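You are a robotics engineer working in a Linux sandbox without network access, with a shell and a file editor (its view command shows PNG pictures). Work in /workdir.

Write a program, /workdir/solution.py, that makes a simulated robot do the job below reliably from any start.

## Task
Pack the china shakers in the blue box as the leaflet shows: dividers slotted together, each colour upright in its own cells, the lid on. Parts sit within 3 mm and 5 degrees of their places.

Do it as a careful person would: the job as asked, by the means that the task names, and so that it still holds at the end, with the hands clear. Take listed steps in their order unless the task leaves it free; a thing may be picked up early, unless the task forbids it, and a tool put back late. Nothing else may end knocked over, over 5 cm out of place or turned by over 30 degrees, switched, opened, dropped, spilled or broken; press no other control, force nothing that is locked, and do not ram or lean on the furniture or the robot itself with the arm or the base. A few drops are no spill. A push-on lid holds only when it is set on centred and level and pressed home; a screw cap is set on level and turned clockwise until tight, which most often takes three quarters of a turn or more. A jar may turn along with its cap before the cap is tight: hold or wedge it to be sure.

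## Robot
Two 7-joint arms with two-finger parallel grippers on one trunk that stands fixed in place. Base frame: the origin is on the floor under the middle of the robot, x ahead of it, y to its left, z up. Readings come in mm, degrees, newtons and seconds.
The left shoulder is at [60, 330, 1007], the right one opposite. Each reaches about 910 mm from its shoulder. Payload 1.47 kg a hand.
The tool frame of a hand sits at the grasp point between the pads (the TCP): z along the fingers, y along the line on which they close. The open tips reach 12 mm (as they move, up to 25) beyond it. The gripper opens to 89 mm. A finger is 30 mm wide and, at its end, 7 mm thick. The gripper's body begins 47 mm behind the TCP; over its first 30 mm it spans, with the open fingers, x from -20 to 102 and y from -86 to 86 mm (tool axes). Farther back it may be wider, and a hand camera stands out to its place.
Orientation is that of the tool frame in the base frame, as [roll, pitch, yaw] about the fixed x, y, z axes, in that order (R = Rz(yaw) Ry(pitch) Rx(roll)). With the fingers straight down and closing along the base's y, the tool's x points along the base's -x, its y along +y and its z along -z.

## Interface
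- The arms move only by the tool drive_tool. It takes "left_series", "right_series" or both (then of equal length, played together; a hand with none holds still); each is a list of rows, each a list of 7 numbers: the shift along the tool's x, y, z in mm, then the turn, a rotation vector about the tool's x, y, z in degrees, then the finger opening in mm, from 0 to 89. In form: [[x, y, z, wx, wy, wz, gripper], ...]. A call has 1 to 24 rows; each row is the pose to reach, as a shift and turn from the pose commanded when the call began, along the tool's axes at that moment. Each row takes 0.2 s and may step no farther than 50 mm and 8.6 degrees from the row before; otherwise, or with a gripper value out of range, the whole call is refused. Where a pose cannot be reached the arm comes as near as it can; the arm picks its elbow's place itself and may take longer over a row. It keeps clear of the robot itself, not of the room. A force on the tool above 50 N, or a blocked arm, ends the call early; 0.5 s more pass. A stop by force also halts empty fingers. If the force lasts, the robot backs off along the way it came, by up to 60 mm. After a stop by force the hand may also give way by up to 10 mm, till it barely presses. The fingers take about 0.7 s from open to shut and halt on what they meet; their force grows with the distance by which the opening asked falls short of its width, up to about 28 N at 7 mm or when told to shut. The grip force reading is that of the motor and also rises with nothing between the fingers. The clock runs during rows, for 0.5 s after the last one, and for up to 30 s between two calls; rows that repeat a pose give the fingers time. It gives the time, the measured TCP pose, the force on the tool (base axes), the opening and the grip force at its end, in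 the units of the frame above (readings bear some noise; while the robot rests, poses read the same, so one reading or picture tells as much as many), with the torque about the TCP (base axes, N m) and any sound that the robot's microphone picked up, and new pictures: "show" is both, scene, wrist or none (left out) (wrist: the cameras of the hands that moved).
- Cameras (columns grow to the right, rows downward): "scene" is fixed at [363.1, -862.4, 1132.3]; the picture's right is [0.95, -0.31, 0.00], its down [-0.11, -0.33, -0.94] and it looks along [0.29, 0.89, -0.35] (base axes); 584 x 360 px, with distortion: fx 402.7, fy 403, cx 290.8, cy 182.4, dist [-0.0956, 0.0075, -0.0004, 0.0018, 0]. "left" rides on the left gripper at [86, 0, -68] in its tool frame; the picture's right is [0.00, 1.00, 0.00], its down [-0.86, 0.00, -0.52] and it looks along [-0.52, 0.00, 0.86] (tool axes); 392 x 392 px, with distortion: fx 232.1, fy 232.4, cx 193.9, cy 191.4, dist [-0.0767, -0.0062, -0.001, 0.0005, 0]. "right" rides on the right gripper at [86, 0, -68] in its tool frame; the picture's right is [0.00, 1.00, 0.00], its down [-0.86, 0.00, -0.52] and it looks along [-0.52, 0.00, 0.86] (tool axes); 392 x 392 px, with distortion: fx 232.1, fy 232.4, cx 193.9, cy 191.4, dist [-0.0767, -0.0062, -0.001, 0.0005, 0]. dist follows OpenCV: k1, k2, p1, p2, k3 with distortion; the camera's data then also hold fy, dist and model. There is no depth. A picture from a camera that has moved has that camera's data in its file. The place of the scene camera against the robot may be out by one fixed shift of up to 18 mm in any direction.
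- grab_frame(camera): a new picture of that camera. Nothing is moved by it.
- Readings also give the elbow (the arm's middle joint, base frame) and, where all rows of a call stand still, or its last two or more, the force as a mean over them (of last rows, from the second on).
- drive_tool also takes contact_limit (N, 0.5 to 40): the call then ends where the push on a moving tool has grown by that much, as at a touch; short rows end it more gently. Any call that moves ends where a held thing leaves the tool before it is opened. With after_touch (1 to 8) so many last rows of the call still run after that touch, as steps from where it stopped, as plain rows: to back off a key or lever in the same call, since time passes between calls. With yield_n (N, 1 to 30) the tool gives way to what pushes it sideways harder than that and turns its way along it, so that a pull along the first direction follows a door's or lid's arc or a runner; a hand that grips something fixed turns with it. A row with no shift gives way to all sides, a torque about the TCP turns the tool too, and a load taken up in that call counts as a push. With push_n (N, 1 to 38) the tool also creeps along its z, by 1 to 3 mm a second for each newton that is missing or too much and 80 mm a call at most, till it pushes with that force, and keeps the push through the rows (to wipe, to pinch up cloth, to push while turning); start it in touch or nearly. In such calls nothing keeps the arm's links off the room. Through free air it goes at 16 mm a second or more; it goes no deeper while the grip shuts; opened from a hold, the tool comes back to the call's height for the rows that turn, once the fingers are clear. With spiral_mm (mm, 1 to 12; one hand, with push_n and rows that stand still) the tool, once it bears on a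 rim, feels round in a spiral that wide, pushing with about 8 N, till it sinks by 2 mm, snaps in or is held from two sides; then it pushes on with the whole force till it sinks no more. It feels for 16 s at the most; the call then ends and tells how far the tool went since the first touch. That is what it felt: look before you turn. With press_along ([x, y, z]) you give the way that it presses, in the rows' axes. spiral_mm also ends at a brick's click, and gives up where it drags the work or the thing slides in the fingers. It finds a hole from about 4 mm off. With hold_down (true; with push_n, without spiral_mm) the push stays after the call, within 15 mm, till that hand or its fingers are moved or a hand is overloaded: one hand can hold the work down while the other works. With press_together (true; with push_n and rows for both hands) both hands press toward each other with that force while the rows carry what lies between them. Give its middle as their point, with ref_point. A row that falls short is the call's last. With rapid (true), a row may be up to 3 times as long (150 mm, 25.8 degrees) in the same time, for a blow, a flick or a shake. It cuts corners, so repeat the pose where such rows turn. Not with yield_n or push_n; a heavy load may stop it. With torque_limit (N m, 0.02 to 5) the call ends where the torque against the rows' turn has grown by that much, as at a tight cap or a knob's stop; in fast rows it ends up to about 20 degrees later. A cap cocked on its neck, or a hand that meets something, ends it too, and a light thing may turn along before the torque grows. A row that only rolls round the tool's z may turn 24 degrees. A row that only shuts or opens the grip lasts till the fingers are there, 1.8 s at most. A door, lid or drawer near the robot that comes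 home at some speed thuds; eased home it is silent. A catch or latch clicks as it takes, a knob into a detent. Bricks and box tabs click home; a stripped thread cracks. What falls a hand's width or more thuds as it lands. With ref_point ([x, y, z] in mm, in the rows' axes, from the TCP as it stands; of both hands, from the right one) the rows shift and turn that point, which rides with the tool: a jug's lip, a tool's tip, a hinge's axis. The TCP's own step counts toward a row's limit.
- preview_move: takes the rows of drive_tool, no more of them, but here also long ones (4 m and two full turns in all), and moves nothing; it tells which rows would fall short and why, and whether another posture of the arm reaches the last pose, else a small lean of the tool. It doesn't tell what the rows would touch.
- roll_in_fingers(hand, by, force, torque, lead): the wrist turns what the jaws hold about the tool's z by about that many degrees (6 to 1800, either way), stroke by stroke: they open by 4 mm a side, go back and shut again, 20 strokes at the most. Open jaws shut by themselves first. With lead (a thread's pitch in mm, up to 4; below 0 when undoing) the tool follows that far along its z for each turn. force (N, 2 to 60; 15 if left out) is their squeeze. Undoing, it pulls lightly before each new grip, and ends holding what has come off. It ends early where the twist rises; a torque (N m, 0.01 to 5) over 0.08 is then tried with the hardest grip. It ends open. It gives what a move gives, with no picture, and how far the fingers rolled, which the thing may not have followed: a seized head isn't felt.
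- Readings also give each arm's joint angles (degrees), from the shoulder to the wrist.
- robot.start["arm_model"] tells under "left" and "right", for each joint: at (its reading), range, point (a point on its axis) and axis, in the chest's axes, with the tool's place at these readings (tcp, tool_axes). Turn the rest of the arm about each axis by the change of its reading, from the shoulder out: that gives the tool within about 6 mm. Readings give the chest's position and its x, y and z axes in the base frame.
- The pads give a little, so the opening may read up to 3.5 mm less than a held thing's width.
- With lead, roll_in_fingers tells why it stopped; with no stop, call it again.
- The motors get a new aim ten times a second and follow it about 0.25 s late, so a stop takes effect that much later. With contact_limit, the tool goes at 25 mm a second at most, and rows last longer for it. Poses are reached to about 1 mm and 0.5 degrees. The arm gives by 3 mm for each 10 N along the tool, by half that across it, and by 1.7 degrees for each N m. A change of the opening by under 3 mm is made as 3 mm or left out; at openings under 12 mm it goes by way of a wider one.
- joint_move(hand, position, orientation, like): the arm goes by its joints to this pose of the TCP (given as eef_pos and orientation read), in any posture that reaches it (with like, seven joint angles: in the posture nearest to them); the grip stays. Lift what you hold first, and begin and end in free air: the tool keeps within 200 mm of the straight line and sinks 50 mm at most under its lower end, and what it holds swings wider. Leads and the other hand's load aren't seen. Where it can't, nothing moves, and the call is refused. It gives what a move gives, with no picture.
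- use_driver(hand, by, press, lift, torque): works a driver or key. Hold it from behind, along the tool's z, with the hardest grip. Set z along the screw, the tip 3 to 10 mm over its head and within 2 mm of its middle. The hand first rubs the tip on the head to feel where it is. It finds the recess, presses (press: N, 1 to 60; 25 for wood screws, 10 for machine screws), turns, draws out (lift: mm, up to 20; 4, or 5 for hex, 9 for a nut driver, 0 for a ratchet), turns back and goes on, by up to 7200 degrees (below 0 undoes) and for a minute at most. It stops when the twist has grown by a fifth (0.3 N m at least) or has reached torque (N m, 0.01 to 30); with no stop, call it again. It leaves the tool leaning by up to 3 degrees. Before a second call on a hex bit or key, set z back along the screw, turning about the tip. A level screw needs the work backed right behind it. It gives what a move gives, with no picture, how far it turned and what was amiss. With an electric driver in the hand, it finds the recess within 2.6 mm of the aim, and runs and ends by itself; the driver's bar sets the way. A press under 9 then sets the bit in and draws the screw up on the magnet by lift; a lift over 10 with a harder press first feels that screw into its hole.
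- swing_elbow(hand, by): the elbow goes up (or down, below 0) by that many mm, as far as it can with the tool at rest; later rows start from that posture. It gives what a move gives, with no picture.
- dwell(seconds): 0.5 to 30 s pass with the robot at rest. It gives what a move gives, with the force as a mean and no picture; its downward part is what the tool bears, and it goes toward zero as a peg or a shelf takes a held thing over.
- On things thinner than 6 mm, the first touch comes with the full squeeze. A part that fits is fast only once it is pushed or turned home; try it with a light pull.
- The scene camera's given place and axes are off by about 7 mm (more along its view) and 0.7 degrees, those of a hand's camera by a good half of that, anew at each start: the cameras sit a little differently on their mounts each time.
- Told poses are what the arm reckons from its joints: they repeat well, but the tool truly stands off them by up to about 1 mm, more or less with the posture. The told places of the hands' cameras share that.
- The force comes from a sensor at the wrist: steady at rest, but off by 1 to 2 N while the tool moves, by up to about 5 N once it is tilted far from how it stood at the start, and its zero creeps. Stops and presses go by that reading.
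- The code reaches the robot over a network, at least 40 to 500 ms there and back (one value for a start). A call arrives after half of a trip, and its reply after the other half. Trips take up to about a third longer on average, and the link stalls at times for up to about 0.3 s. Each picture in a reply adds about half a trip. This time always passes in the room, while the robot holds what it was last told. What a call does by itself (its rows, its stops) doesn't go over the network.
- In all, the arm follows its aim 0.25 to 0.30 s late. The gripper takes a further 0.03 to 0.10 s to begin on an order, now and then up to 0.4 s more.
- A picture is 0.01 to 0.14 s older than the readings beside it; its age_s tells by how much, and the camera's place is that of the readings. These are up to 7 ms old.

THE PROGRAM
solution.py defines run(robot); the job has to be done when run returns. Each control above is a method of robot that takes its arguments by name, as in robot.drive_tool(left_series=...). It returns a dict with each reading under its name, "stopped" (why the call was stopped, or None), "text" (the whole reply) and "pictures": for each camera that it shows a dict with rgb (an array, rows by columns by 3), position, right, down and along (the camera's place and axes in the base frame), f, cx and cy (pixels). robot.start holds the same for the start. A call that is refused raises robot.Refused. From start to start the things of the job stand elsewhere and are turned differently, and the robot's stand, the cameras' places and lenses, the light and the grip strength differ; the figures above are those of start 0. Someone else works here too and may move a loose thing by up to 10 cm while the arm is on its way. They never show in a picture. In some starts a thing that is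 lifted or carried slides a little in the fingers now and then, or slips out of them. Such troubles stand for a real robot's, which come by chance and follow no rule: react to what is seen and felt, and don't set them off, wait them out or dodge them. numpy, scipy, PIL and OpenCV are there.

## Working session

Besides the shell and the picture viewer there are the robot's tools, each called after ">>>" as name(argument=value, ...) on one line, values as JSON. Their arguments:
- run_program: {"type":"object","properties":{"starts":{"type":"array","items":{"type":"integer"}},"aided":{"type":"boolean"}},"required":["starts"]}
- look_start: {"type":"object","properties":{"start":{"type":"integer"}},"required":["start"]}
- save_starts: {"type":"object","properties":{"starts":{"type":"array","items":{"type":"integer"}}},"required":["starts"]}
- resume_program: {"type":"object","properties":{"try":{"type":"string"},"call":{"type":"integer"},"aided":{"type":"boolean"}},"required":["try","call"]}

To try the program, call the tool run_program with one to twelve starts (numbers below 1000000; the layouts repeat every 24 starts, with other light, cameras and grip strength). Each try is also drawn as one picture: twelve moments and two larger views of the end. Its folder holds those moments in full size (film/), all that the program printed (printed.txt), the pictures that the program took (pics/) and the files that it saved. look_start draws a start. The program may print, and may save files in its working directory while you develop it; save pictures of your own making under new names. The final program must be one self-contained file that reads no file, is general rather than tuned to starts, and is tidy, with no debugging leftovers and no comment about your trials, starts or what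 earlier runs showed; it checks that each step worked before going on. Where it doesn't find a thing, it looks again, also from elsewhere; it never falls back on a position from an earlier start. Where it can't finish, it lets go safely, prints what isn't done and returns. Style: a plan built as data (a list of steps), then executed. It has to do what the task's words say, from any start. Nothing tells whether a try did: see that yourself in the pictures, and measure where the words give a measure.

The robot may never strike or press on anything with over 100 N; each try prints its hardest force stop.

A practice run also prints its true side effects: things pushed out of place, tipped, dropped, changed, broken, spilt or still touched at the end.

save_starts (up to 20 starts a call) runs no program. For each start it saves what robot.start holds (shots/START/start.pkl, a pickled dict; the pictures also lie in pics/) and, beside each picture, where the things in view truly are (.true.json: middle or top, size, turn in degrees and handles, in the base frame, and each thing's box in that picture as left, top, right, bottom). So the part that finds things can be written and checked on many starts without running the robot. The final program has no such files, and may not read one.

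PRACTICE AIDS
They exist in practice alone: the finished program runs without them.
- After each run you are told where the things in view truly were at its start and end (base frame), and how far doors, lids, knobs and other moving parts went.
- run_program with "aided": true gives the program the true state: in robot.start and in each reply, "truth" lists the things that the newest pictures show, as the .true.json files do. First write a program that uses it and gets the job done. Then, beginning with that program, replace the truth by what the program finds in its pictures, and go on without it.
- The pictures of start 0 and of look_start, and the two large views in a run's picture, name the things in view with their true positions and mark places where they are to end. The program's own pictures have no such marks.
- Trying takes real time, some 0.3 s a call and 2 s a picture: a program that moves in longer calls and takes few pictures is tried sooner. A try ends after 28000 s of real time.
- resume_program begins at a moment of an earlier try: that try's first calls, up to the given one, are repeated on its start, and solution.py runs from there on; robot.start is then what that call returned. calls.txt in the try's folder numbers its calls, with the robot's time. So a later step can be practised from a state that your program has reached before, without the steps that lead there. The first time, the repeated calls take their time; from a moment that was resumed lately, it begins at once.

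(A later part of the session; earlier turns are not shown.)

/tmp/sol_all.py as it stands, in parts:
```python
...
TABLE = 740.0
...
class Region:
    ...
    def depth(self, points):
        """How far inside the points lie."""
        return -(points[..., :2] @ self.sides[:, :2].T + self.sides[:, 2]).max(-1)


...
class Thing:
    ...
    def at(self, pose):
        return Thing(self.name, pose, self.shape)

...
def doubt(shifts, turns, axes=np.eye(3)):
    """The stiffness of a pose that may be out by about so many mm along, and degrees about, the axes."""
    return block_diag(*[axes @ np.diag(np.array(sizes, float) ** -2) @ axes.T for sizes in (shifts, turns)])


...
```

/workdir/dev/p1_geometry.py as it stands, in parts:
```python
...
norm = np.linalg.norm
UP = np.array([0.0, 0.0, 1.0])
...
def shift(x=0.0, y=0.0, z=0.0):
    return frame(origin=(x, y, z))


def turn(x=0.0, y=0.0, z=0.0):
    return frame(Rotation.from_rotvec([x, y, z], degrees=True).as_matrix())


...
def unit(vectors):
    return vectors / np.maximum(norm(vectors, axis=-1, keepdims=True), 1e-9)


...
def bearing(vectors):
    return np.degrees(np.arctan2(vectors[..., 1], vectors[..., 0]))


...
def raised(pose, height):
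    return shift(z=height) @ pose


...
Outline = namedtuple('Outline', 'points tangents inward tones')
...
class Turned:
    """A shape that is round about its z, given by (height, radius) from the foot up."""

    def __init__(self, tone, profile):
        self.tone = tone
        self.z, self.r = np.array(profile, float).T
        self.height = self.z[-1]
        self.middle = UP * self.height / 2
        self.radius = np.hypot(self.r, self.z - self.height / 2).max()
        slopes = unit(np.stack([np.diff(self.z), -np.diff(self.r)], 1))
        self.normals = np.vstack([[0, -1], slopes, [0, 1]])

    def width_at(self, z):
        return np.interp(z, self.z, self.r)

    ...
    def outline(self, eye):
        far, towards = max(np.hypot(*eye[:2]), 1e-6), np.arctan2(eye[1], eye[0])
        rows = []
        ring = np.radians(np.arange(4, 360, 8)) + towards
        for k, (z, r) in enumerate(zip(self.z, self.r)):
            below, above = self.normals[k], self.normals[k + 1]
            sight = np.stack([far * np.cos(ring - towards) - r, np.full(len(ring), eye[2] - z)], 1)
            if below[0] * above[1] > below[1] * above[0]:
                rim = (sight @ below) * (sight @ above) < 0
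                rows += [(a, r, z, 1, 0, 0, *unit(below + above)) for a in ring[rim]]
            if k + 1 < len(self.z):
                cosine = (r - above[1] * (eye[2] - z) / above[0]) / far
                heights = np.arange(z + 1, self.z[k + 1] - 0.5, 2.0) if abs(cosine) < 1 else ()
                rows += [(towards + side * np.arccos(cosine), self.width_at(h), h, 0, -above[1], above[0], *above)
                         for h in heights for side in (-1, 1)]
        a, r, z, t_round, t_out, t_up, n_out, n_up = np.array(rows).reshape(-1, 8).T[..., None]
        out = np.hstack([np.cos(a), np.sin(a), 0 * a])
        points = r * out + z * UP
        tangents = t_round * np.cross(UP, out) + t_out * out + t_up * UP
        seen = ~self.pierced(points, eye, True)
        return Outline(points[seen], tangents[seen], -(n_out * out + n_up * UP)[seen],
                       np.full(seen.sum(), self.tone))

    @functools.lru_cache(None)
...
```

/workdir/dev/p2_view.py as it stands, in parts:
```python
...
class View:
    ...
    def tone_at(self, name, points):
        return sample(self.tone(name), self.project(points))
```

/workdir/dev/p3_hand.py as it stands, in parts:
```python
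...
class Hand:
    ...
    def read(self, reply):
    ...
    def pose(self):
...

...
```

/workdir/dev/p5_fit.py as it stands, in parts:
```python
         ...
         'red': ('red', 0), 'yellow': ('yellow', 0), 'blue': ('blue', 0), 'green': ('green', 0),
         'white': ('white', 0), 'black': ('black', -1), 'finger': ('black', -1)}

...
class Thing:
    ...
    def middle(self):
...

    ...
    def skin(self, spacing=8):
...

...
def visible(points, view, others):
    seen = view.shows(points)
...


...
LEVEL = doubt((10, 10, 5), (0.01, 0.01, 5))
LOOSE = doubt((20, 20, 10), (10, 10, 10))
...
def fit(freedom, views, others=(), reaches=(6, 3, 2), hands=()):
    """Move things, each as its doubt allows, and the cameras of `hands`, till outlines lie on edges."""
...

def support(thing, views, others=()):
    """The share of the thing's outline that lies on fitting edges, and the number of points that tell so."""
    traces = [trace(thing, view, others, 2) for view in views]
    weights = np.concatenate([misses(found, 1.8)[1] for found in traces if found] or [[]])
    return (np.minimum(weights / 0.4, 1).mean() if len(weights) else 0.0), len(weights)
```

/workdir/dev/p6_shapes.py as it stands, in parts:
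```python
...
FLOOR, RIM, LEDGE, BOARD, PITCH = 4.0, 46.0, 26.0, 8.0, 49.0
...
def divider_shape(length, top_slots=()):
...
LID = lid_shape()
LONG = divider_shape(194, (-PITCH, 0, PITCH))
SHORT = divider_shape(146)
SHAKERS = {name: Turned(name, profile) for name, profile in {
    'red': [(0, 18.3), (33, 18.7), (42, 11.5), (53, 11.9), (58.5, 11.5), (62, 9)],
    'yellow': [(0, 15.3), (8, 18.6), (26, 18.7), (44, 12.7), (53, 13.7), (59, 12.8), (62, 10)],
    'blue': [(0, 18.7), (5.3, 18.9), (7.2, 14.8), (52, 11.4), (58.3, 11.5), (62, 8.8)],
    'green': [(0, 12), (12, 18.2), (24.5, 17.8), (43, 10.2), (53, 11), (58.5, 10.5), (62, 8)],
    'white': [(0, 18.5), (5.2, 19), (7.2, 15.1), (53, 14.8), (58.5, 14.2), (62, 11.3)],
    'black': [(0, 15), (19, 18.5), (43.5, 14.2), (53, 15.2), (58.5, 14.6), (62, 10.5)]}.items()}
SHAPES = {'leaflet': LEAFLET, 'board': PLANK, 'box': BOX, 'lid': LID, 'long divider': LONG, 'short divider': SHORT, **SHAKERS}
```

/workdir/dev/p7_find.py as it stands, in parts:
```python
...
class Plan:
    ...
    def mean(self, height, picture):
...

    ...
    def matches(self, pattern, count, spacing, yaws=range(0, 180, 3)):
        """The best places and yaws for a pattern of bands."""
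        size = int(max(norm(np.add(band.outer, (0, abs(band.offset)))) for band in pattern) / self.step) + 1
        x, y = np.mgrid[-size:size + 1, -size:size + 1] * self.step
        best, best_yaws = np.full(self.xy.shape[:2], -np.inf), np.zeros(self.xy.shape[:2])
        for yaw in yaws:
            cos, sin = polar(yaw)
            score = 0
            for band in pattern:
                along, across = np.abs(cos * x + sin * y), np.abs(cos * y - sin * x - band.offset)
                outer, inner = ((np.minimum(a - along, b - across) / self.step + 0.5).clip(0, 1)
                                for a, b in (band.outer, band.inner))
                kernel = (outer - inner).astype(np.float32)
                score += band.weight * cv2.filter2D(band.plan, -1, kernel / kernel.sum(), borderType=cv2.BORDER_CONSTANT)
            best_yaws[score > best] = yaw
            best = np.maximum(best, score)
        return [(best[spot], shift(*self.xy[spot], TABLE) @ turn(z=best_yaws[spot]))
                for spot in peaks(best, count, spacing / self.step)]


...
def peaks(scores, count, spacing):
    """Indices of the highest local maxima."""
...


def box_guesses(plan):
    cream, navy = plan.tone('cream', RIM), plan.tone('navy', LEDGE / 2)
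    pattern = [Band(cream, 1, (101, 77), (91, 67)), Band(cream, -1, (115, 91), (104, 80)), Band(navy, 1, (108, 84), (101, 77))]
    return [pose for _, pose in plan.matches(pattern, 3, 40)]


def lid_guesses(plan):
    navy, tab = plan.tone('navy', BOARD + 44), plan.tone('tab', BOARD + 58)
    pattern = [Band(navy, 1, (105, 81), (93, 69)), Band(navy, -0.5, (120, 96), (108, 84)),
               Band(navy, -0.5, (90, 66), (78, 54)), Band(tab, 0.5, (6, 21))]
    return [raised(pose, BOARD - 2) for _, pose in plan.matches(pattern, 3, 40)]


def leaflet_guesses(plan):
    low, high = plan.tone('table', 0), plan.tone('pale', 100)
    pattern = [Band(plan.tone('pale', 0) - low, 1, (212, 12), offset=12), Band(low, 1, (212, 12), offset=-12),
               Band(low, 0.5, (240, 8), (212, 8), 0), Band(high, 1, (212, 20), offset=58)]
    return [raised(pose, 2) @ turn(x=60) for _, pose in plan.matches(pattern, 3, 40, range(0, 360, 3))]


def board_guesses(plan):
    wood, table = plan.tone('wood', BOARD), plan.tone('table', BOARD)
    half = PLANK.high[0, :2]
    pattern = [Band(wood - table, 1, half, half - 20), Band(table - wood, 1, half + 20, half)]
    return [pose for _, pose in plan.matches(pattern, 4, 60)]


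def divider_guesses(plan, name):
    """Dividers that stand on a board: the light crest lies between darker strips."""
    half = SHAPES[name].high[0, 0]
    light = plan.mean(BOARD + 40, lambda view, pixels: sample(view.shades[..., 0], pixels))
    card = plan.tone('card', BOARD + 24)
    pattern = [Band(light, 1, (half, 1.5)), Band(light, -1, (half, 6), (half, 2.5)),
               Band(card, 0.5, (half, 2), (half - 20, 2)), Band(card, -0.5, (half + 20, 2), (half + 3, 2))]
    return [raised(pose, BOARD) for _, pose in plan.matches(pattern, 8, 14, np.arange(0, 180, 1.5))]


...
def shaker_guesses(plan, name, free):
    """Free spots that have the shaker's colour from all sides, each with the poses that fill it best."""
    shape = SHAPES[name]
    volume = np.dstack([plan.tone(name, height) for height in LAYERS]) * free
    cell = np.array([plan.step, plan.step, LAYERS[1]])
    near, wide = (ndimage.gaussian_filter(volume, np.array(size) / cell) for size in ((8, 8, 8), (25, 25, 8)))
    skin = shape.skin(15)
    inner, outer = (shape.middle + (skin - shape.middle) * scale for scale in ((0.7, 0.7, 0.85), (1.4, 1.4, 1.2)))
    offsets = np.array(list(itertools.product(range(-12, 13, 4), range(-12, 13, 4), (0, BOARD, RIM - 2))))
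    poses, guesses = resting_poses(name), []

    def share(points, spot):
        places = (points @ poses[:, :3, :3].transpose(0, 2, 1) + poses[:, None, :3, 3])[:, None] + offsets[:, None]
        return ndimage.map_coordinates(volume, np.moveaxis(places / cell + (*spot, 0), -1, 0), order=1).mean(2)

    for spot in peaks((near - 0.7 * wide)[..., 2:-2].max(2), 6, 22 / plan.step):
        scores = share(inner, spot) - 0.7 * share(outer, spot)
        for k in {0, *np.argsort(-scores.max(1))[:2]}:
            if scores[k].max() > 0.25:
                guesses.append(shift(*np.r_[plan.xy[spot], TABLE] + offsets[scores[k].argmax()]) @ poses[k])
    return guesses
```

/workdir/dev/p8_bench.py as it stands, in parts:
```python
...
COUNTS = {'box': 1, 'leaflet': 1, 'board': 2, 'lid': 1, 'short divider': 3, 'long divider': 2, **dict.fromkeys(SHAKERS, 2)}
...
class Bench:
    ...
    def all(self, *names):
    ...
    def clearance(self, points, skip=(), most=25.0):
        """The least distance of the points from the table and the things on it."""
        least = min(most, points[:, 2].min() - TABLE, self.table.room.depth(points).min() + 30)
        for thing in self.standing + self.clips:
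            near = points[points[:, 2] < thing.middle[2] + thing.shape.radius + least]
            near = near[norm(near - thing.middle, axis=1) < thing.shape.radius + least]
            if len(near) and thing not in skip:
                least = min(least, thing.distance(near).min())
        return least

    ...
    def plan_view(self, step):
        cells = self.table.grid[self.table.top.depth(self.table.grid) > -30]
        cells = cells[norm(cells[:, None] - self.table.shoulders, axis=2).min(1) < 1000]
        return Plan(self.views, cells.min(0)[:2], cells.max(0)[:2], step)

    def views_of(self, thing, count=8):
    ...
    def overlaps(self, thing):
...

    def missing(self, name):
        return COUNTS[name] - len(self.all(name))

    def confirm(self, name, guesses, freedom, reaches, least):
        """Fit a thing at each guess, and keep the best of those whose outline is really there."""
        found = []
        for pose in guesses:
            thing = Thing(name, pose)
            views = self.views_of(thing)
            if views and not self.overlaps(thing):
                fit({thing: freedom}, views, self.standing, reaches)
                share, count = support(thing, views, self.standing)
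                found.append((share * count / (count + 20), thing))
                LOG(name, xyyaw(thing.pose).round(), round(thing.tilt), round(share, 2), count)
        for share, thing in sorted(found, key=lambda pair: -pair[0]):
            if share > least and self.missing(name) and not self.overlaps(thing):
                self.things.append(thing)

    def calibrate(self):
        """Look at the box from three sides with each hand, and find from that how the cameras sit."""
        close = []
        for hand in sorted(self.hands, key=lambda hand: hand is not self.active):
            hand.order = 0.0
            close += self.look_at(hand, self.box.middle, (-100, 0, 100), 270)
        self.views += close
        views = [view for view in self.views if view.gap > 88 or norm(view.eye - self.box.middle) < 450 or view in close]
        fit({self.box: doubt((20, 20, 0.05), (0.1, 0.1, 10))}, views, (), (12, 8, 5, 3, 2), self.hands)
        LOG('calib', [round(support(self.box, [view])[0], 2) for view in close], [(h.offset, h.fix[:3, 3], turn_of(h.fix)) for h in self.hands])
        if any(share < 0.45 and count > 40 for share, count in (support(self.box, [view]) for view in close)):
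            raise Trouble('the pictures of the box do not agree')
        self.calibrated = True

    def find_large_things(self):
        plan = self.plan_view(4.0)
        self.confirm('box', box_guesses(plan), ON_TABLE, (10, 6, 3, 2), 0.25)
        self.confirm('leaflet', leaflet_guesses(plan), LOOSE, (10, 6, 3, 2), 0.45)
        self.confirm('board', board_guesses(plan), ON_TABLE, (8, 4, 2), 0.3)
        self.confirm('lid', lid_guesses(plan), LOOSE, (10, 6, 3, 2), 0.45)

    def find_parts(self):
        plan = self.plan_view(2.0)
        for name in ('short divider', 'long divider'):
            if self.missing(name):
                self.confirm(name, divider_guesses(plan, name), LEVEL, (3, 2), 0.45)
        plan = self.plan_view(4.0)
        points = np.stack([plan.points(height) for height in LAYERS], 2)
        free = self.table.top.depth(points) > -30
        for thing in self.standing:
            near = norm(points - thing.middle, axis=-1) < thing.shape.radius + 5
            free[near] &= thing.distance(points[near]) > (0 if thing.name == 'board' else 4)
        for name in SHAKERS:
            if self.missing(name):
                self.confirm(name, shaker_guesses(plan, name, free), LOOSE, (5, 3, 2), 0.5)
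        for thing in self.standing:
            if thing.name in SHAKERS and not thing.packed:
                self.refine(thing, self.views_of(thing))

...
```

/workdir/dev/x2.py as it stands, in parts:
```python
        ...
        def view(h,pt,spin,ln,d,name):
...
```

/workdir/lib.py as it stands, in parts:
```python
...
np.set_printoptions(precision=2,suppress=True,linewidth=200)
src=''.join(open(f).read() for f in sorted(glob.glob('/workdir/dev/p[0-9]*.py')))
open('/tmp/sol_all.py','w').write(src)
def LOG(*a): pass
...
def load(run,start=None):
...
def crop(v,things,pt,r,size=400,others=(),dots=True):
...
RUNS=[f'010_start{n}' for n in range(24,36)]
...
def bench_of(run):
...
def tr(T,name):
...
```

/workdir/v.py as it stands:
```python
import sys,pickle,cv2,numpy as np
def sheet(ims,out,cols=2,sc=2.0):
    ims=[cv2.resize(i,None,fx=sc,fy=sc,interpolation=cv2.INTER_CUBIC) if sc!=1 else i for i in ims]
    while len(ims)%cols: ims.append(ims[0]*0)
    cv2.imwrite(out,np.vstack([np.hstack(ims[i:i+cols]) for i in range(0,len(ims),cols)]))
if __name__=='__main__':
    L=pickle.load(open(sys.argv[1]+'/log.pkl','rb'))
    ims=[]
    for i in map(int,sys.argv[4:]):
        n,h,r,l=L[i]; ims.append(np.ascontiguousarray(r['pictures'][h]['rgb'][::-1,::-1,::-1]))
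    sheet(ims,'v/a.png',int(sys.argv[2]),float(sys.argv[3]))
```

```bash
cd /workdir; cat >> lib.py <<'E'
E
cat > ed.py <<'E'
def sub(f,*pairs):
    f='/workdir/dev/'+f; s=open(f).read()
    for a,b in pairs:
        assert s.count(a)==1,(f,a,s.count(a))
        s=s.replace(a,b)
    open(f,'w').write(s)
def cut(f,a,b,new):
    f='/workdir/dev/'+f; s=open(f).read(); assert s.count(a)==1,(a,s.count(a))
    i=s.index(a); j=s.index(b,i+1) if b else len(s)
    open(f,'w').write(s[:i]+new+s[j:])
E
python - <<'E'
from ed import *
sub('p7_find.py',
("return [pose for _, pose in plan.matches(pattern, 3, 40)]","return [Thing('box', pose) for pose in plan.matches(pattern, 3, 40)]"),
("return [raised(pose, BOARD - 2) for _, pose in","return [Thing('lid', raised(pose, BOARD - 2)) for pose in"),
("return [raised(pose, 2) @ turn(x=60) for _, pose in","return [Thing('leaflet', raised(pose, 2) @ turn(x=60)) for pose in"),
("return [pose for _, pose in plan.matches(pattern, 4, 60)]","return [Thing('board', pose) for pose in plan.matches(pattern, 4, 60)]"),
("return [raised(pose, BOARD) for _, pose in plan.matches(pattern, 8, 14, np.arange(0, 180, 1.5))]","return [Thing(name, raised(pose, BOARD)) for pose in plan.matches(pattern, 6, 14, np.arange(0, 180, 1.5))]"),
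("""        return [(best[spot], shift(*self.xy[spot], TABLE) @ turn(z=best_yaws[spot]))
                for spot in peaks(best, count, spacing / self.step)]""","""        return [shift(*self.xy[spot], TABLE) @ turn(z=best_yaws[spot]) for spot in peaks(best, count, spacing / self.step)]"""),
("""        for k in {0, *np.argsort(-scores.max(1))[:2]}:
            if scores[k].max() > 0.25:
                guesses.append(shift(*np.r_[plan.xy[spot], TABLE] + offsets[scores[k].argmax()]) @ poses[k])
""","""        order = np.argsort(-scores.max(1))
        reverse = next((k for k in order if poses[k, :3, 2] @ poses[order[0], :3, 2] < -0.5), 0)
        for k in {0, reverse, *order[:2]}:
            if scores[k].max() > max(0.3, 0.7 * scores.max()):
                guesses.append(Thing(name, shift(*np.r_[plan.xy[spot], TABLE] + offsets[scores[k].argmax()]) @ poses[k]))
"""))
sub('p5_fit.py',("""def support(thing""",'''def filling(thing, views, others=()):
    """The share of a shaker's side that shows its colour."""
    core = thing.middle + 0.7 * (thing.skin(10) - thing.middle)
    rest = [other for other in others if other is not thing]
    tones = np.concatenate([view.tone_at(thing.name, core[visible(core, view, rest)]) for view in views])
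    return tones.mean() if len(tones) else 0.0


def support(thing'''))
cut('p8_bench.py','    def confirm','    def calibrate','''    def confirm(self, guesses, freedom, reaches, least):
        """Fit each guess, and keep the best of those whose outline is really there."""
        found = []
        for thing in guesses:
            views = self.views_of(thing)
            if views and not self.overlaps(thing):
                fit({thing: freedom}, views, self.standing, reaches)
                share, count = support(thing, views, self.standing)
                LOG(thing.name, thing.middle.round(), round(thing.tilt), round(share, 2), count, thing.name in SHAKERS and round(filling(thing, views, self.standing), 2))
                share *= count / (count + 20)
                if thing.name in SHAKERS:
                    share *= min(1.0, filling(thing, views, self.standing) / 0.7)
                found.append(((share - least) * thing.shape.radius, thing))
        for merit, thing in sorted(found, key=lambda pair: -pair[0]):
            if merit > 0 and self.missing(thing.name) and not self.overlaps(thing):
                self.things.append(thing)

''')
sub('p8_bench.py',
("self.confirm('box', box","self.confirm(box"),("self.confirm('leaflet', l","self.confirm(l"),("self.confirm('board', b","self.confirm(b"),("self.confirm('lid', l","self.confirm(l"),
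("""        for name in ('short divider', 'long divider'):
            if self.missing(name):
                self.confirm(name, divider_guesses(plan, name), LEVEL, (3, 2), 0.45)
""","""        self.confirm([guess for name in DIVIDERS if self.missing(name) for guess in divider_guesses(plan, name)], LEVEL, (3, 2), 0.45)
"""),
("""        for name in SHAKERS:
            if self.missing(name):
                self.confirm(name, shaker_guesses(plan, name, free), LOOSE, (5, 3, 2), 0.5)
""","""        self.confirm([guess for name in SHAKERS if self.missing(name) for guess in shaker_guesses(plan, name, free)], LOOSE, (6, 4, 3, 2), 0.5)
"""))
sub('p6_shapes.py',("""LONG = divider_shape(194, (-PITCH, 0, PITCH))
SHORT = divider_shape(146)
""","""DIVIDERS = {'long divider': divider_shape(194, (-PITCH, 0, PITCH)), 'short divider': divider_shape(146)}
"""),("'long divider': LONG, 'short divider': SHORT,","**DIVIDERS,"))
E
cat > t.py <<'E'
from lib import *
import lib
for r in RUNS[int(sys.argv[1])::2]:
    b,T=bench_of(r); t=time.time(); log=[]
    lib.LOG=lambda *a: log.append(a)
    b.find_large_things(); b.find_parts()
    print(r,round(time.time()-t),{n:b.missing(n) for n in COUNTS if b.missing(n)})
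    o=[]
    for x in b.things[5:]:
        U=tr(T,x.name); sh=support(x,b.views_of(x),b.things)[0]; f=filling(x,b.views_of(x),b.things) if x.name in SHAKERS else 1
        e=min(norm(x.middle-u['centre']) for u in U) if U else 0
        if e>4 or sh<.75 or f<.75 or x.tilt>60: o.append(f"{x.name[:3]} {sh:.2f} f{f:.2f} e{e:.0f} {x.middle.round()} {x.tilt:.0f}")
    print('  ',' | '.join(o))
    print('   rejects',*[f'{a[0]}{a[1]} {a[3]} {a[4]} f{a[5]};' for a in log if a[0] in SHAKERS and a[3]*min(1,a[5]/.7)>.42 and all(norm(a[1]-x.middle)>25 for x in b.things[10:])])
    pickle.dump([(x.name,x.pose) for x in b.things],open(f'/tmp/things_{r}.pkl','wb'))
E
export OMP_NUM_THREADS=1 OPENBLAS_NUM_THREADS=1; time (python t.py 0 > /tmp/o0 & python t.py 1 > /tmp/o1; wait); cat /tmp/o0 /tmp/o1 | sed 's/np.float64//g'
```

```text
010_start24 30 {'red': 1}
   lon 0.75 f1.00 e1 [ 769. -221.  769.] 0 | sho 0.72 f1.00 e2 [614. 393. 766.] 0 | sho 0.70 f1.00 e2 [584. 388. 766.] 0 | bla 0.68 f0.85 e0 [ 582. -437.  757.] 107
   rejects white[885. 239. 778.] 0.45 634 f0.8199999928474426; white[891. 223. 753.] 0.58 657 f0.8600000143051147; white[891. 225. 753.] 0.66 648 f0.8700000047683716; white[933.  -7. 803.] 0.48 479 f0.699999988079071; white[920. -11. 752.] 0.64 440 f0.8700000047683716; white[913. -17. 759.] 0.49 650 f0.8500000238418579; black[ 588. -421.  780.] 0.53 449 f0.7200000286102295; black[ 786. -249.  762.] 0.51 317 f0.7799999713897705; black[ 786. -227.  782.] 0.55 453 f0.800000011920929; black[ 786. -227.  781.] 0.54 453 f0.800000011920929;
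010_start26 37 {}
   sho 0.84 f1.00 e4 [181. 606. 764.] 0
   rejects white[926. -40. 811.] 0.47 191 f1.0; white[914. -51. 738.] 0.49 275 f1.0; black[165. 507. 771.] 0.53 76 f1.0; black[170. 517. 767.] 0.47 103 f0.9599999785423279; black[161. 548. 816.] 0.59 78 f1.0; black[162. 549. 816.] 0.49 87 f1.0; black[181. 533. 819.] 0.59 72 f0.8999999761581421; black[114. 567. 823.] 0.46 114 f0.9100000262260437; black[224. 448. 815.] 0.62 46 f0.7599999904632568; black[226. 454. 819.] 0.59 46 f0.75;
010_start28 27 {}
   
   rejects white[892. -24. 754.] 0.73 337 f0.9800000190734863; white[894. 117. 754.] 0.7 394 f0.9800000190734863; black[ 761. -166.  763.] 0.47 301 f0.6600000262260437; black[ 761. -168.  785.] 0.52 548 f0.7099999785423279;
010_start30 29 {}
   bla 0.64 f0.80 e0 [ 565. -436.  751.] 93
   rejects white[883. 241. 804.] 0.43 615 f0.8500000238418579; white[876. 233. 773.] 0.43 616 f0.8799999952316284; white[890. 133. 755.] 0.67 348 f0.949999988079071; white[911.   3. 807.] 0.45 528 f0.8299999833106995; white[761.  15. 737.] 0.59 235 f0.9800000190734863; black[ 572. -418.  770.] 0.46 452 f0.6700000166893005; black[ 781. -220.  765.] 0.49 299 f0.8500000238418579; black[ 782. -225.  760.] 0.44 293 f0.800000011920929; black[ 782. -228.  771.] 0.44 374 f0.8700000047683716; black[ 782. -230.  772.] 0.46 403 f0.8700000047683716;
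010_start32 25 {}
   sho 0.69 f1.00 e2 [554. 392. 767.] 0 | bla 0.93 f0.93 e0 [ 856. -387.  760.] 95
   rejects white[892.   1. 800.] 0.45 370 f0.7699999809265137; white[ 790. -568.  801.] 0.44 104 f0.8700000047683716; white[ 730. -551.  819.] 0.45 138 f0.9599999785423279; white[ 729. -546.  814.] 0.5 77 f0.9800000190734863; black[ 756. -295.  763.] 0.46 292 f0.7300000190734863; black[ 759. -294.  771.] 0.46 366 f0.7400000095367432; black[ 765. -249.  762.] 0.49 322 f0.7200000286102295; black[ 765. -251.  773.] 0.44 403 f0.699999988079071; black[ 773. -211.  762.] 0.47 290 f0.7099999785423279; black[ 773. -210.  772.] 0.48 364 f0.6899999976158142;
010_start34 29 {}
   
   rejects white[884. 254. 778.] 0.44 712 f0.8399999737739563; white[679. -20. 745.] 0.47 417 f0.9900000095367432; white[899. 150. 757.] 0.56 501 f0.8700000047683716; black[ 782. -221.  763.] 0.5 334 f0.8600000143051147; black[ 781. -243.  760.] 0.45 392 f0.8399999737739563; black[ 782. -230.  779.] 0.53 450 f0.8799999952316284; black[ 781. -219.  780.] 0.54 492 f0.8700000047683716; black[ 781. -177.  781.] 0.54 439 f0.7900000214576721; black[ 781. -177.  773.] 0.44 341 f0.7200000286102295; black[ 782. -178.  780.] 0.48 367 f0.7599999904632568;
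010_start25 30 {}
   sho 0.73 f1.00 e2 [589. 354. 766.] 0 | sho 0.73 f1.00 e2 [619. 360. 766.] 0 | blu 0.89 f0.85 e1 [776. -32. 755.] 97
   rejects white[889. 302. 779.] 0.45 546 f0.9200000166893005; white[889. 297. 751.] 0.64 434 f0.8999999761581421; white[886. 297. 754.] 0.56 524 f0.8899999856948853; white[888. 198. 752.] 0.6 569 f0.949999988079071; white[889. 199. 752.] 0.61 571 f0.949999988079071; white[879.  57. 760.] 0.45 680 f0.8600000143051147; white[914. -76. 806.] 0.57 289 f0.9599999785423279; white[909. -77. 807.] 0.51 416 f0.8600000143051147; black[579. 325. 766.] 0.47 345 f0.7699999809265137; black[ 782. -224.  765.] 0.45 332 f0.6800000071525574; black[ 784. -223.  778.] 0.47 449 f0.7200000286102295; black[ 784. -202.  778.] 0.52 451 f0.7099999785423279;
010_start27 29 {}
   bla 0.88 f0.87 e0 [ 582. -431.  758.] 93
   rejects white[920. 253. 799.] 0.48 500 f0.9599999785423279; white[909.   3. 805.] 0.5 550 f0.9900000095367432; white[905. 138. 754.] 0.67 483 f0.9700000286102295; white[ 930. -136.  805.] 0.63 179 f0.9900000095367432; white[ 936. -136.  813.] 0.52 163 f1.0; black[ 761. -215.  761.] 0.48 279 f0.7799999713897705; black[ 759. -230.  780.] 0.5 425 f0.8199999928474426; black[ 763. -212.  777.] 0.5 430 f0.8100000023841858; black[ 757. -258.  762.] 0.47 299 f0.7699999809265137; black[ 756. -281.  778.] 0.51 466 f0.75; black[ 759. -262.  776.] 0.48 399 f0.7900000214576721; black[ 763. -173.  764.] 0.47 293 f0.7599999904632568; black[ 764. -185.  780.] 0.55 417 f0.800000011920929; black[ 760. -192.  765.] 0.44 437 f0.7200000286102295;
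010_start29 29 {}
   lon 0.73 f1.00 e1 [ 757. -227.  767.] 0
   rejects white[919. 254. 774.] 0.45 537 f0.8700000047683716; white[926. 124. 803.] 0.52 540 f0.7599999904632568; white[906. 116. 756.] 0.46 574 f0.8500000238418579; white[901. 147. 764.] 0.48 694 f0.8500000238418579; black[ 773. -251.  763.] 0.47 341 f0.8899999856948853; black[ 773. -263.  779.] 0.54 492 f0.8500000238418579; black[ 772. -259.  774.] 0.47 466 f0.8500000238418579; black[ 772. -262.  777.] 0.52 493 f0.8899999856948853; black[ 775. -176.  773.] 0.48 434 f0.7400000095367432; black[ 775. -175.  779.] 0.5 484 f0.7900000214576721;
010_start31 27 {}
   lon 0.67 f1.00 e2 [ 765. -219.  766.] 0 | bla 0.90 f0.73 e0 [ 708. -186.  779.] 0
   rejects white[926. 273. 753.] 0.63 543 f0.8299999833106995; white[926. 275. 753.] 0.66 621 f0.8500000238418579; white[921.  36. 753.] 0.65 460 f0.9599999785423279; white[941. -99. 802.] 0.64 217 f0.9599999785423279; white[946. -99. 813.] 0.62 204 f0.9800000190734863; white[ 689. -573.  810.] 0.44 186 f1.0; white[ 693. -578.  771.] 0.49 202 f0.9900000095367432;
010_start33 29 {}
   lon 0.73 f1.00 e1 [ 758. -245.  767.] 0 | sho 0.73 f1.00 e1 [625. 373. 767.] 0 | sho 0.72 f1.00 e1 [595. 371. 767.] 0 | blu 0.84 f0.78 e1 [733. -52. 755.] 98
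   rejects white[917. 298. 774.] 0.51 576 f0.9200000166893005; white[910. 285. 756.] 0.66 452 f0.8899999856948853; white[910. 292. 756.] 0.65 551 f0.8899999856948853; white[916. -82. 802.] 0.59 255 f0.9399999976158142; white[917. -82. 803.] 0.57 249 f0.9399999976158142; black[ 774. -271.  762.] 0.47 338 f0.8399999737739563; black[ 774. -280.  770.] 0.47 408 f0.800000011920929; black[ 773. -277.  770.] 0.5 433 f0.8399999737739563; black[ 770. -292.  760.] 0.45 457 f0.7799999713897705; black[ 776. -237.  767.] 0.45 361 f0.8399999737739563; black[ 776. -240.  778.] 0.5 471 f0.8500000238418579; black[ 776. -251.  761.] 0.43 342 f0.7799999713897705; black[ 782. -178.  760.] 0.48 283 f0.7099999785423279; black[ 779. -199.  780.] 0.52 473 f0.8100000023841858; black[ 780. -197.  778.] 0.48 450 f0.7699999809265137;
010_start35 26 {}
   whi 0.97 f0.97 e1 [ 795. -352.  757.] 91 | bla 0.91 f0.81 e0 [ 628. -391.  759.] 97 | gre 0.90 f0.89 e1 [656.  21. 757.] 103 | red 0.74 f0.86 e1 [508.   2. 760.] 90
   rejects white[912. 324. 805.] 0.43 639 f0.9700000286102295; white[920. 328. 806.] 0.43 666 f0.9900000095367432; white[912.  92. 804.] 0.43 434 f0.8899999856948853; white[ 665. -468.  816.] 0.49 66 f1.0; white[ 661. -468.  817.] 0.44 71 f1.0; black[ 770. -533.  750.] 0.67 101 f0.8399999737739563; black[ 776. -533.  752.] 0.45 101 f0.7400000095367432; black[ 770. -534.  753.] 0.66 101 f0.8600000143051147; black[ 782. -208.  762.] 0.56 232 f0.7900000214576721; black[ 781. -197.  777.] 0.44 431 f0.8199999928474426; black[ 784. -202.  777.] 0.54 276 f0.8299999833106995; black[ 784. -203.  776.] 0.57 309 f0.8100000023841858;
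real	3m4.189s
user	5m56.951s
sys	0m2.922s
```

```bash
cd /workdir; cat >> lib.py <<'E'
def stocked(run):
    b,T=bench_of(run); b.things=[Thing(n,p) for n,p in pickle.load(open(f'/tmp/things_{run}.pkl','rb'))]
    return b,T
E
cat > t.py <<'E'
from lib import *
ims=[]
for r,name in (('010_start24','red'),('010_start24','black'),('010_start30','black'),('010_start35','red')):
    b,T=stocked(r)
    if r=='010_start24' and name=='red': print(tr(T,'red')); x=Thing('red',shift(499,-78,759)@turn(y=90)@shift(z=-31))
    else: x=max(b.all(name),key=lambda x:x.tilt)
    for v in b.views_of(x)[:6]: ims.append(crop(v,[x],x.middle,55,260))
    while len(ims)%6: ims.append(ims[0]*0)
sheet(ims,'v/a.png',6,1)
E
python t.py
```

```text
[{'name': 'red china shaker', 'centre': [647.0, -318.0, 779.0], 'size': [38.0, 38.0, 62.0], 'yaw': -91.0, 'tilt': 0, 'foot_top_z': [748.0, 810.0]}, {'name': 'red china shaker', 'centre': [499.0, -78.0, 759.0], 'size': [38.0, 38.0, 62.0], 'yaw': 84.0, 'tilt': 90, 'foot_top_z': [732.0, 786.0]}]
```

View /workdir/v/a.png

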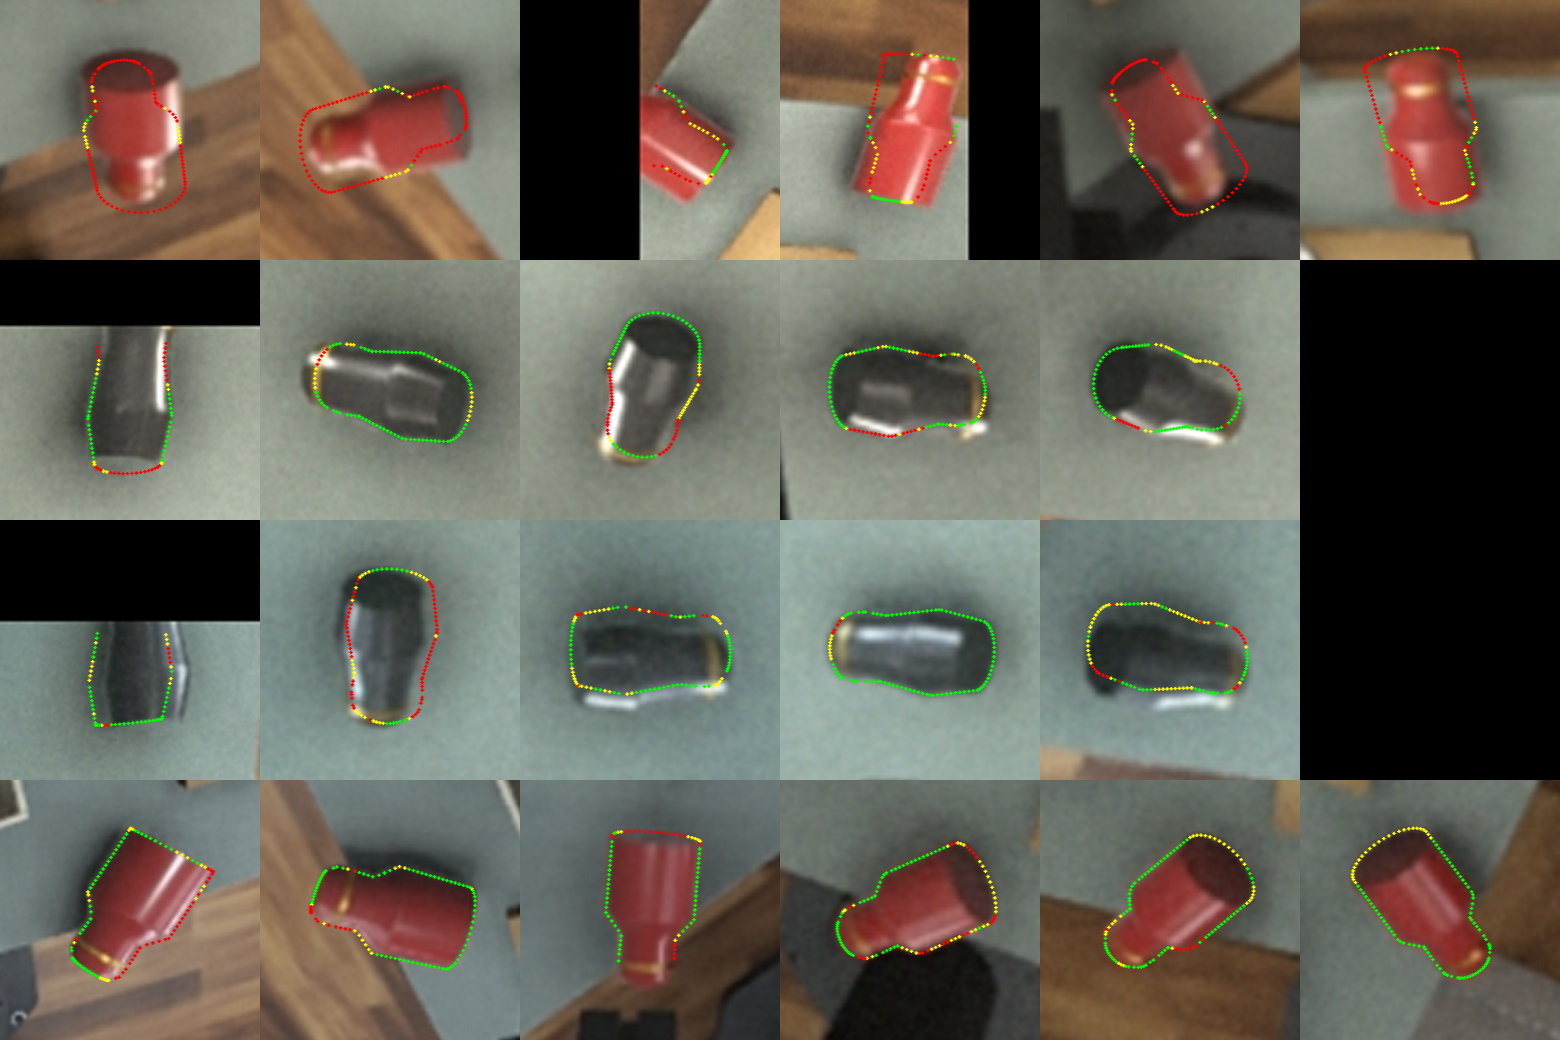

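```bash
cd /workdir; python - <<'E'
from ed import *
sub('p1_geometry.py',
('''    """A shape that is round about its z, given by (height, radius) from the foot up."""

    def __init__(self, tone, profile):
        self.tone = tone
''','''    """A shape that is round about its z, given by (height, radius) from the foot up, with a gold band."""

    def __init__(self, tone, profile, band):
        self.tone, self.band = tone, band
'''),
("""        return Outline(points[seen], tangents[seen], -(n_out * out + n_up * UP)[seen],
                       np.full(seen.sum(), self.tone))
""","""        sides = points[seen], tangents[seen], -(n_out * out + n_up * UP)[seen], np.full(seen.sum(), self.tone)
        out = np.stack([np.cos(ring), np.sin(ring), 0 * ring], 1)
        points = self.width_at(self.band) * out + self.band * UP
        seen = (unit(eye - points) * out).sum(1) > 0.6
        band = points[seen], np.cross(UP, out[seen]), np.tile(UP, (seen.sum(), 1)), np.full(seen.sum(), 'gold')
        return Outline(*map(np.concatenate, zip(sides, band)))
"""))
sub('p6_shapes.py',("Turned(name, profile)","Turned(name, profile, 53.0)"))
sub('p2_view.py',("    'tab':","    'gold': ((-1.5, 1.0), (-0.6, -0.1), (-1.5, -0.25)),\n    'tab':"))
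sub('p5_fit.py',("'finger': ('black', -1)}","'gold': ('gold', 0), 'finger': ('black', -1)}"))
sub('p8_bench.py',("self.table.top.depth(self.table.grid) > -30]","self.table.top.depth(self.table.grid) > -55]"),
("free = self.table.top.depth(points) > -30","free = self.table.top.depth(points) > -55"),
("""    def missing(self""","""    def rests(self, shaker):
        \"\"\"Whether it is borne by something, and not sunk into anything.\"\"\"
        return abs(self.clearance(shaker.skin(5))) < 5 and self.table.top.depth(shaker.middle) > -20

    def missing(self"""),
("share *= min(1.0, filling(thing, views, self.standing) / 0.7)","share *= min(1.0, filling(thing, views, self.standing) / 0.7) * self.rests(thing)"),
("round(filling(thing, views, self.standing), 2))","round(float(filling(thing, views, self.standing)), 2) * self.rests(thing))"),
("self.table.room.depth(points).min() + 30)","self.table.room.depth(points).min() + 20)"))
E
sed -i 's/for r in RUNS\[int(sys.argv\[1\])::2\]:/XX/' t.py; cat > t_find.py <<'E'
from lib import *
import lib
for r in (sys.argv[2:] or RUNS)[int(sys.argv[1])::2]:
    b,T=bench_of(r); t=time.time(); log=[]
    lib.LOG=lambda *a: log.append(a)
    b.find_large_things(); b.find_parts()
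    o=[]
    for x in b.things[5:]:
        U=tr(T,x.name); sh=support(x,b.views_of(x),b.things)[0]; f=filling(x,b.views_of(x),b.things) if x.name in SHAKERS else 1
        e=min(norm(x.middle-u['centre']) for u in U) if U else 0
        if e>4 or sh<.68 or f<.75 or x.tilt>60: o.append(f"{x.name[:3]} {sh:.2f} f{f:.2f} e{e:.0f} {x.middle.round()} {x.tilt:.0f}")
    print(r,round(time.time()-t),{n:b.missing(n) for n in COUNTS if b.missing(n)},' | '.join(o))
    print('   rejects',*[f'{a[0]}{a[1]} {a[3]} {a[4]} f{a[5]};' for a in log if a[0] in SHAKERS and a[3]*min(1,a[5]/.7)>.42 and all(norm(a[1]-x.middle)>25 for x in b.things[10:])])
    for x in b.all('black'):
        if x.tilt>60: print('   black',[(a[2],float(a[3])) for a in log if a[0]=='black' and norm(a[1]-x.middle)<25])
    pickle.dump([(x.name,x.pose) for x in b.things],open(f'/tmp/things_{r}.pkl','wb'))
E
export OMP_NUM_THREADS=1 OPENBLAS_NUM_THREADS=1; time (python t_find.py 0 > /tmp/o0 & python t_find.py 1 > /tmp/o1; wait); cat /tmp/o0 /tmp/o1 | sed 's/np.float64//g'
```

```text
010_start24 28 {} bla 0.67 f0.85 e0 [ 582. -437.  757.] 107 | red 0.60 f0.78 e2 [499. -78. 761.] 91
   rejects
   black [(7, 0.51), (106, 0.67), (90, 0.59)]
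010_start26 35 {} sho 0.84 f1.00 e4 [181. 606. 764.] 0
   rejects
010_start28 27 {} 
   rejects
010_start30 31 {} bla 0.60 f0.75 e0 [ 562. -434.  755.] 98
   rejects black[ 782. -228.  772.] 0.43 429 f0.87;
   black [(8, 0.44), (84, 0.57), (93, 0.6), (97, 0.59)]
010_start32 25 {} bla 0.92 f0.93 e0 [ 856. -387.  760.] 95
   rejects black[ 761. -281.  773.] 0.43 417 f0.74;
   black [(9, 0.48), (94, 0.91), (84, 0.68), (94, 0.91)]
010_start34 31 {} 
   rejects black[ 781. -219.  781.] 0.5 593 f0.87; black[ 782. -233.  771.] 0.45 459 f0.85; black[ 782. -240.  779.] 0.48 520 f0.88;
010_start25 29 {} blu 0.82 f0.85 e1 [776. -32. 755.] 97
   rejects
010_start27 28 {} bla 0.87 f0.87 e0 [ 582. -431.  758.] 93
   rejects black[ 761. -234.  779.] 0.44 469 f0.82; black[ 760. -239.  778.] 0.45 496 f0.81; black[ 761. -199.  780.] 0.46 543 f0.81; black[ 759. -281.  776.] 0.47 476 f0.76; black[ 758. -281.  777.] 0.48 506 f0.77;
   black [(93, 0.87), (88, 0.61), (86, 0.66)]
010_start29 29 {} 
   rejects black[ 773. -234.  780.] 0.47 569 f0.91; black[ 774. -224.  781.] 0.48 559 f0.88; black[ 772. -231.  763.] 0.43 511 f0.82;
010_start31 28 {} lon 0.67 f1.00 e2 [ 765. -219.  766.] 0 | bla 0.90 f0.73 e0 [ 708. -186.  778.] 0
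   rejects
010_start33 28 {} blu 0.76 f0.78 e1 [733. -52. 755.] 98
   rejects black[ 775. -262.  778.] 0.46 544 f0.86; black[ 773. -281.  761.] 0.43 429 f0.79;
010_start35 28 {} whi 0.90 f0.97 e1 [ 795. -352.  757.] 91 | bla 0.89 f0.81 e0 [ 628. -390.  759.] 96 | gre 0.86 f0.90 e1 [656.  21. 757.] 100 | red 0.72 f0.87 e1 [508.   2. 760.] 89
   rejects
   black [(3, 0.38), (96, 0.89), (96, 0.88), (84, 0.61)]
real	3m1.956s
user	5m52.327s
sys	0m2.112s
```

```bash
cd /workdir; cat > t.py <<'E'
from lib import *
for r in RUNS:
    L=pickle.load(open(f'runs/{r}/log.pkl','rb')); seen={}
    for n,h,rep,l in L:
        for t in rep.get('truth') or []:
            if t.get('tilt',0)>5 and n!='lift': seen.setdefault(t['name'][:5],[]).append((round(l['t']),*map(int,t['centre'][:2]),t['tilt']))
    for k,s in seen.items():
        u=[s[0]]+[b for a,b in zip(s,s[1:]) if a[1:]!=b[1:]]
        if len(u)>1: print(r,k,u)
for r in ('010_start24','010_start30','010_start27'):
    b,T=stocked(r); x=max(b.all('black'),key=lambda x:x.tilt)
    for v in sorted(b.views_of(x),key=b.views.index):
        y=x.at(x.pose); fit({y:doubt((10,10,.3),(.5,.5,20))},[v],(),(6,4,3,2)); print(r,b.views.index(v),y.middle.round(),bearing(y.pose[:3,2]).round(),round(support(y,[v])[0],2))
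E
python t.py
```

```text
010_start33 blue  [(0, 733, -52, 97), (0, 791, -92, 15), (14, 733, -52, 97), (14, 791, -92, 15), (16, 733, -52, 97), (16, 791, -92, 15), (20, 733, -52, 97), (20, 791, -92, 15), (26, 733, -52, 97), (26, 791, -92, 15), (28, 733, -52, 97), (28, 791, -92, 15), (31, 733, -52, 97), (31, 791, -92, 15), (36, 733, -52, 97), (36, 791, -92, 15), (40, 733, -52, 97), (40, 791, -92, 15), (44, 733, -52, 97), (44, 791, -92, 15), (48, 733, -52, 97), (48, 791, -92, 15), (56, 733, -52, 97), (56, 791, -92, 15), (62, 733, -52, 97), (62, 791, -92, 15), (66, 733, -52, 97), (66, 791, -92, 15), (70, 733, -52, 97), (70, 791, -92, 15), (79, 733, -52, 97), (79, 791, -92, 15), (83, 733, -52, 97), (83, 791, -92, 15), (87, 733, -52, 97), (87, 791, -92, 15)]
010_start24 1 [ 582. -438.  757.] -100.0 0.83
010_start24 6 [ 586. -438.  757.] -105.0 0.7
010_start24 7 [ 583. -435.  757.] -101.0 0.71
010_start24 12 [ 579. -441.  757.] -106.0 0.85
010_start24 13 [ 578. -437.  757.] -106.0 0.74
010_start30 1 [ 562. -433.  755.] -90.0 0.83
010_start30 4 [ 566. -434.  755.] -89.0 0.61
010_start30 5 [ 563. -434.  755.] -84.0 0.56
010_start30 13 [ 560. -434.  755.] -92.0 0.73
010_start30 14 [ 558. -437.  755.] -93.0 0.66
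010_start27 1 [ 582. -431.  758.] -96.0 0.96
010_start27 5 [ 582. -431.  758.] -95.0 0.75
010_start27 6 [ 581. -431.  758.] -94.0 0.88
010_start27 7 [ 582. -430.  758.] -94.0 0.88
```

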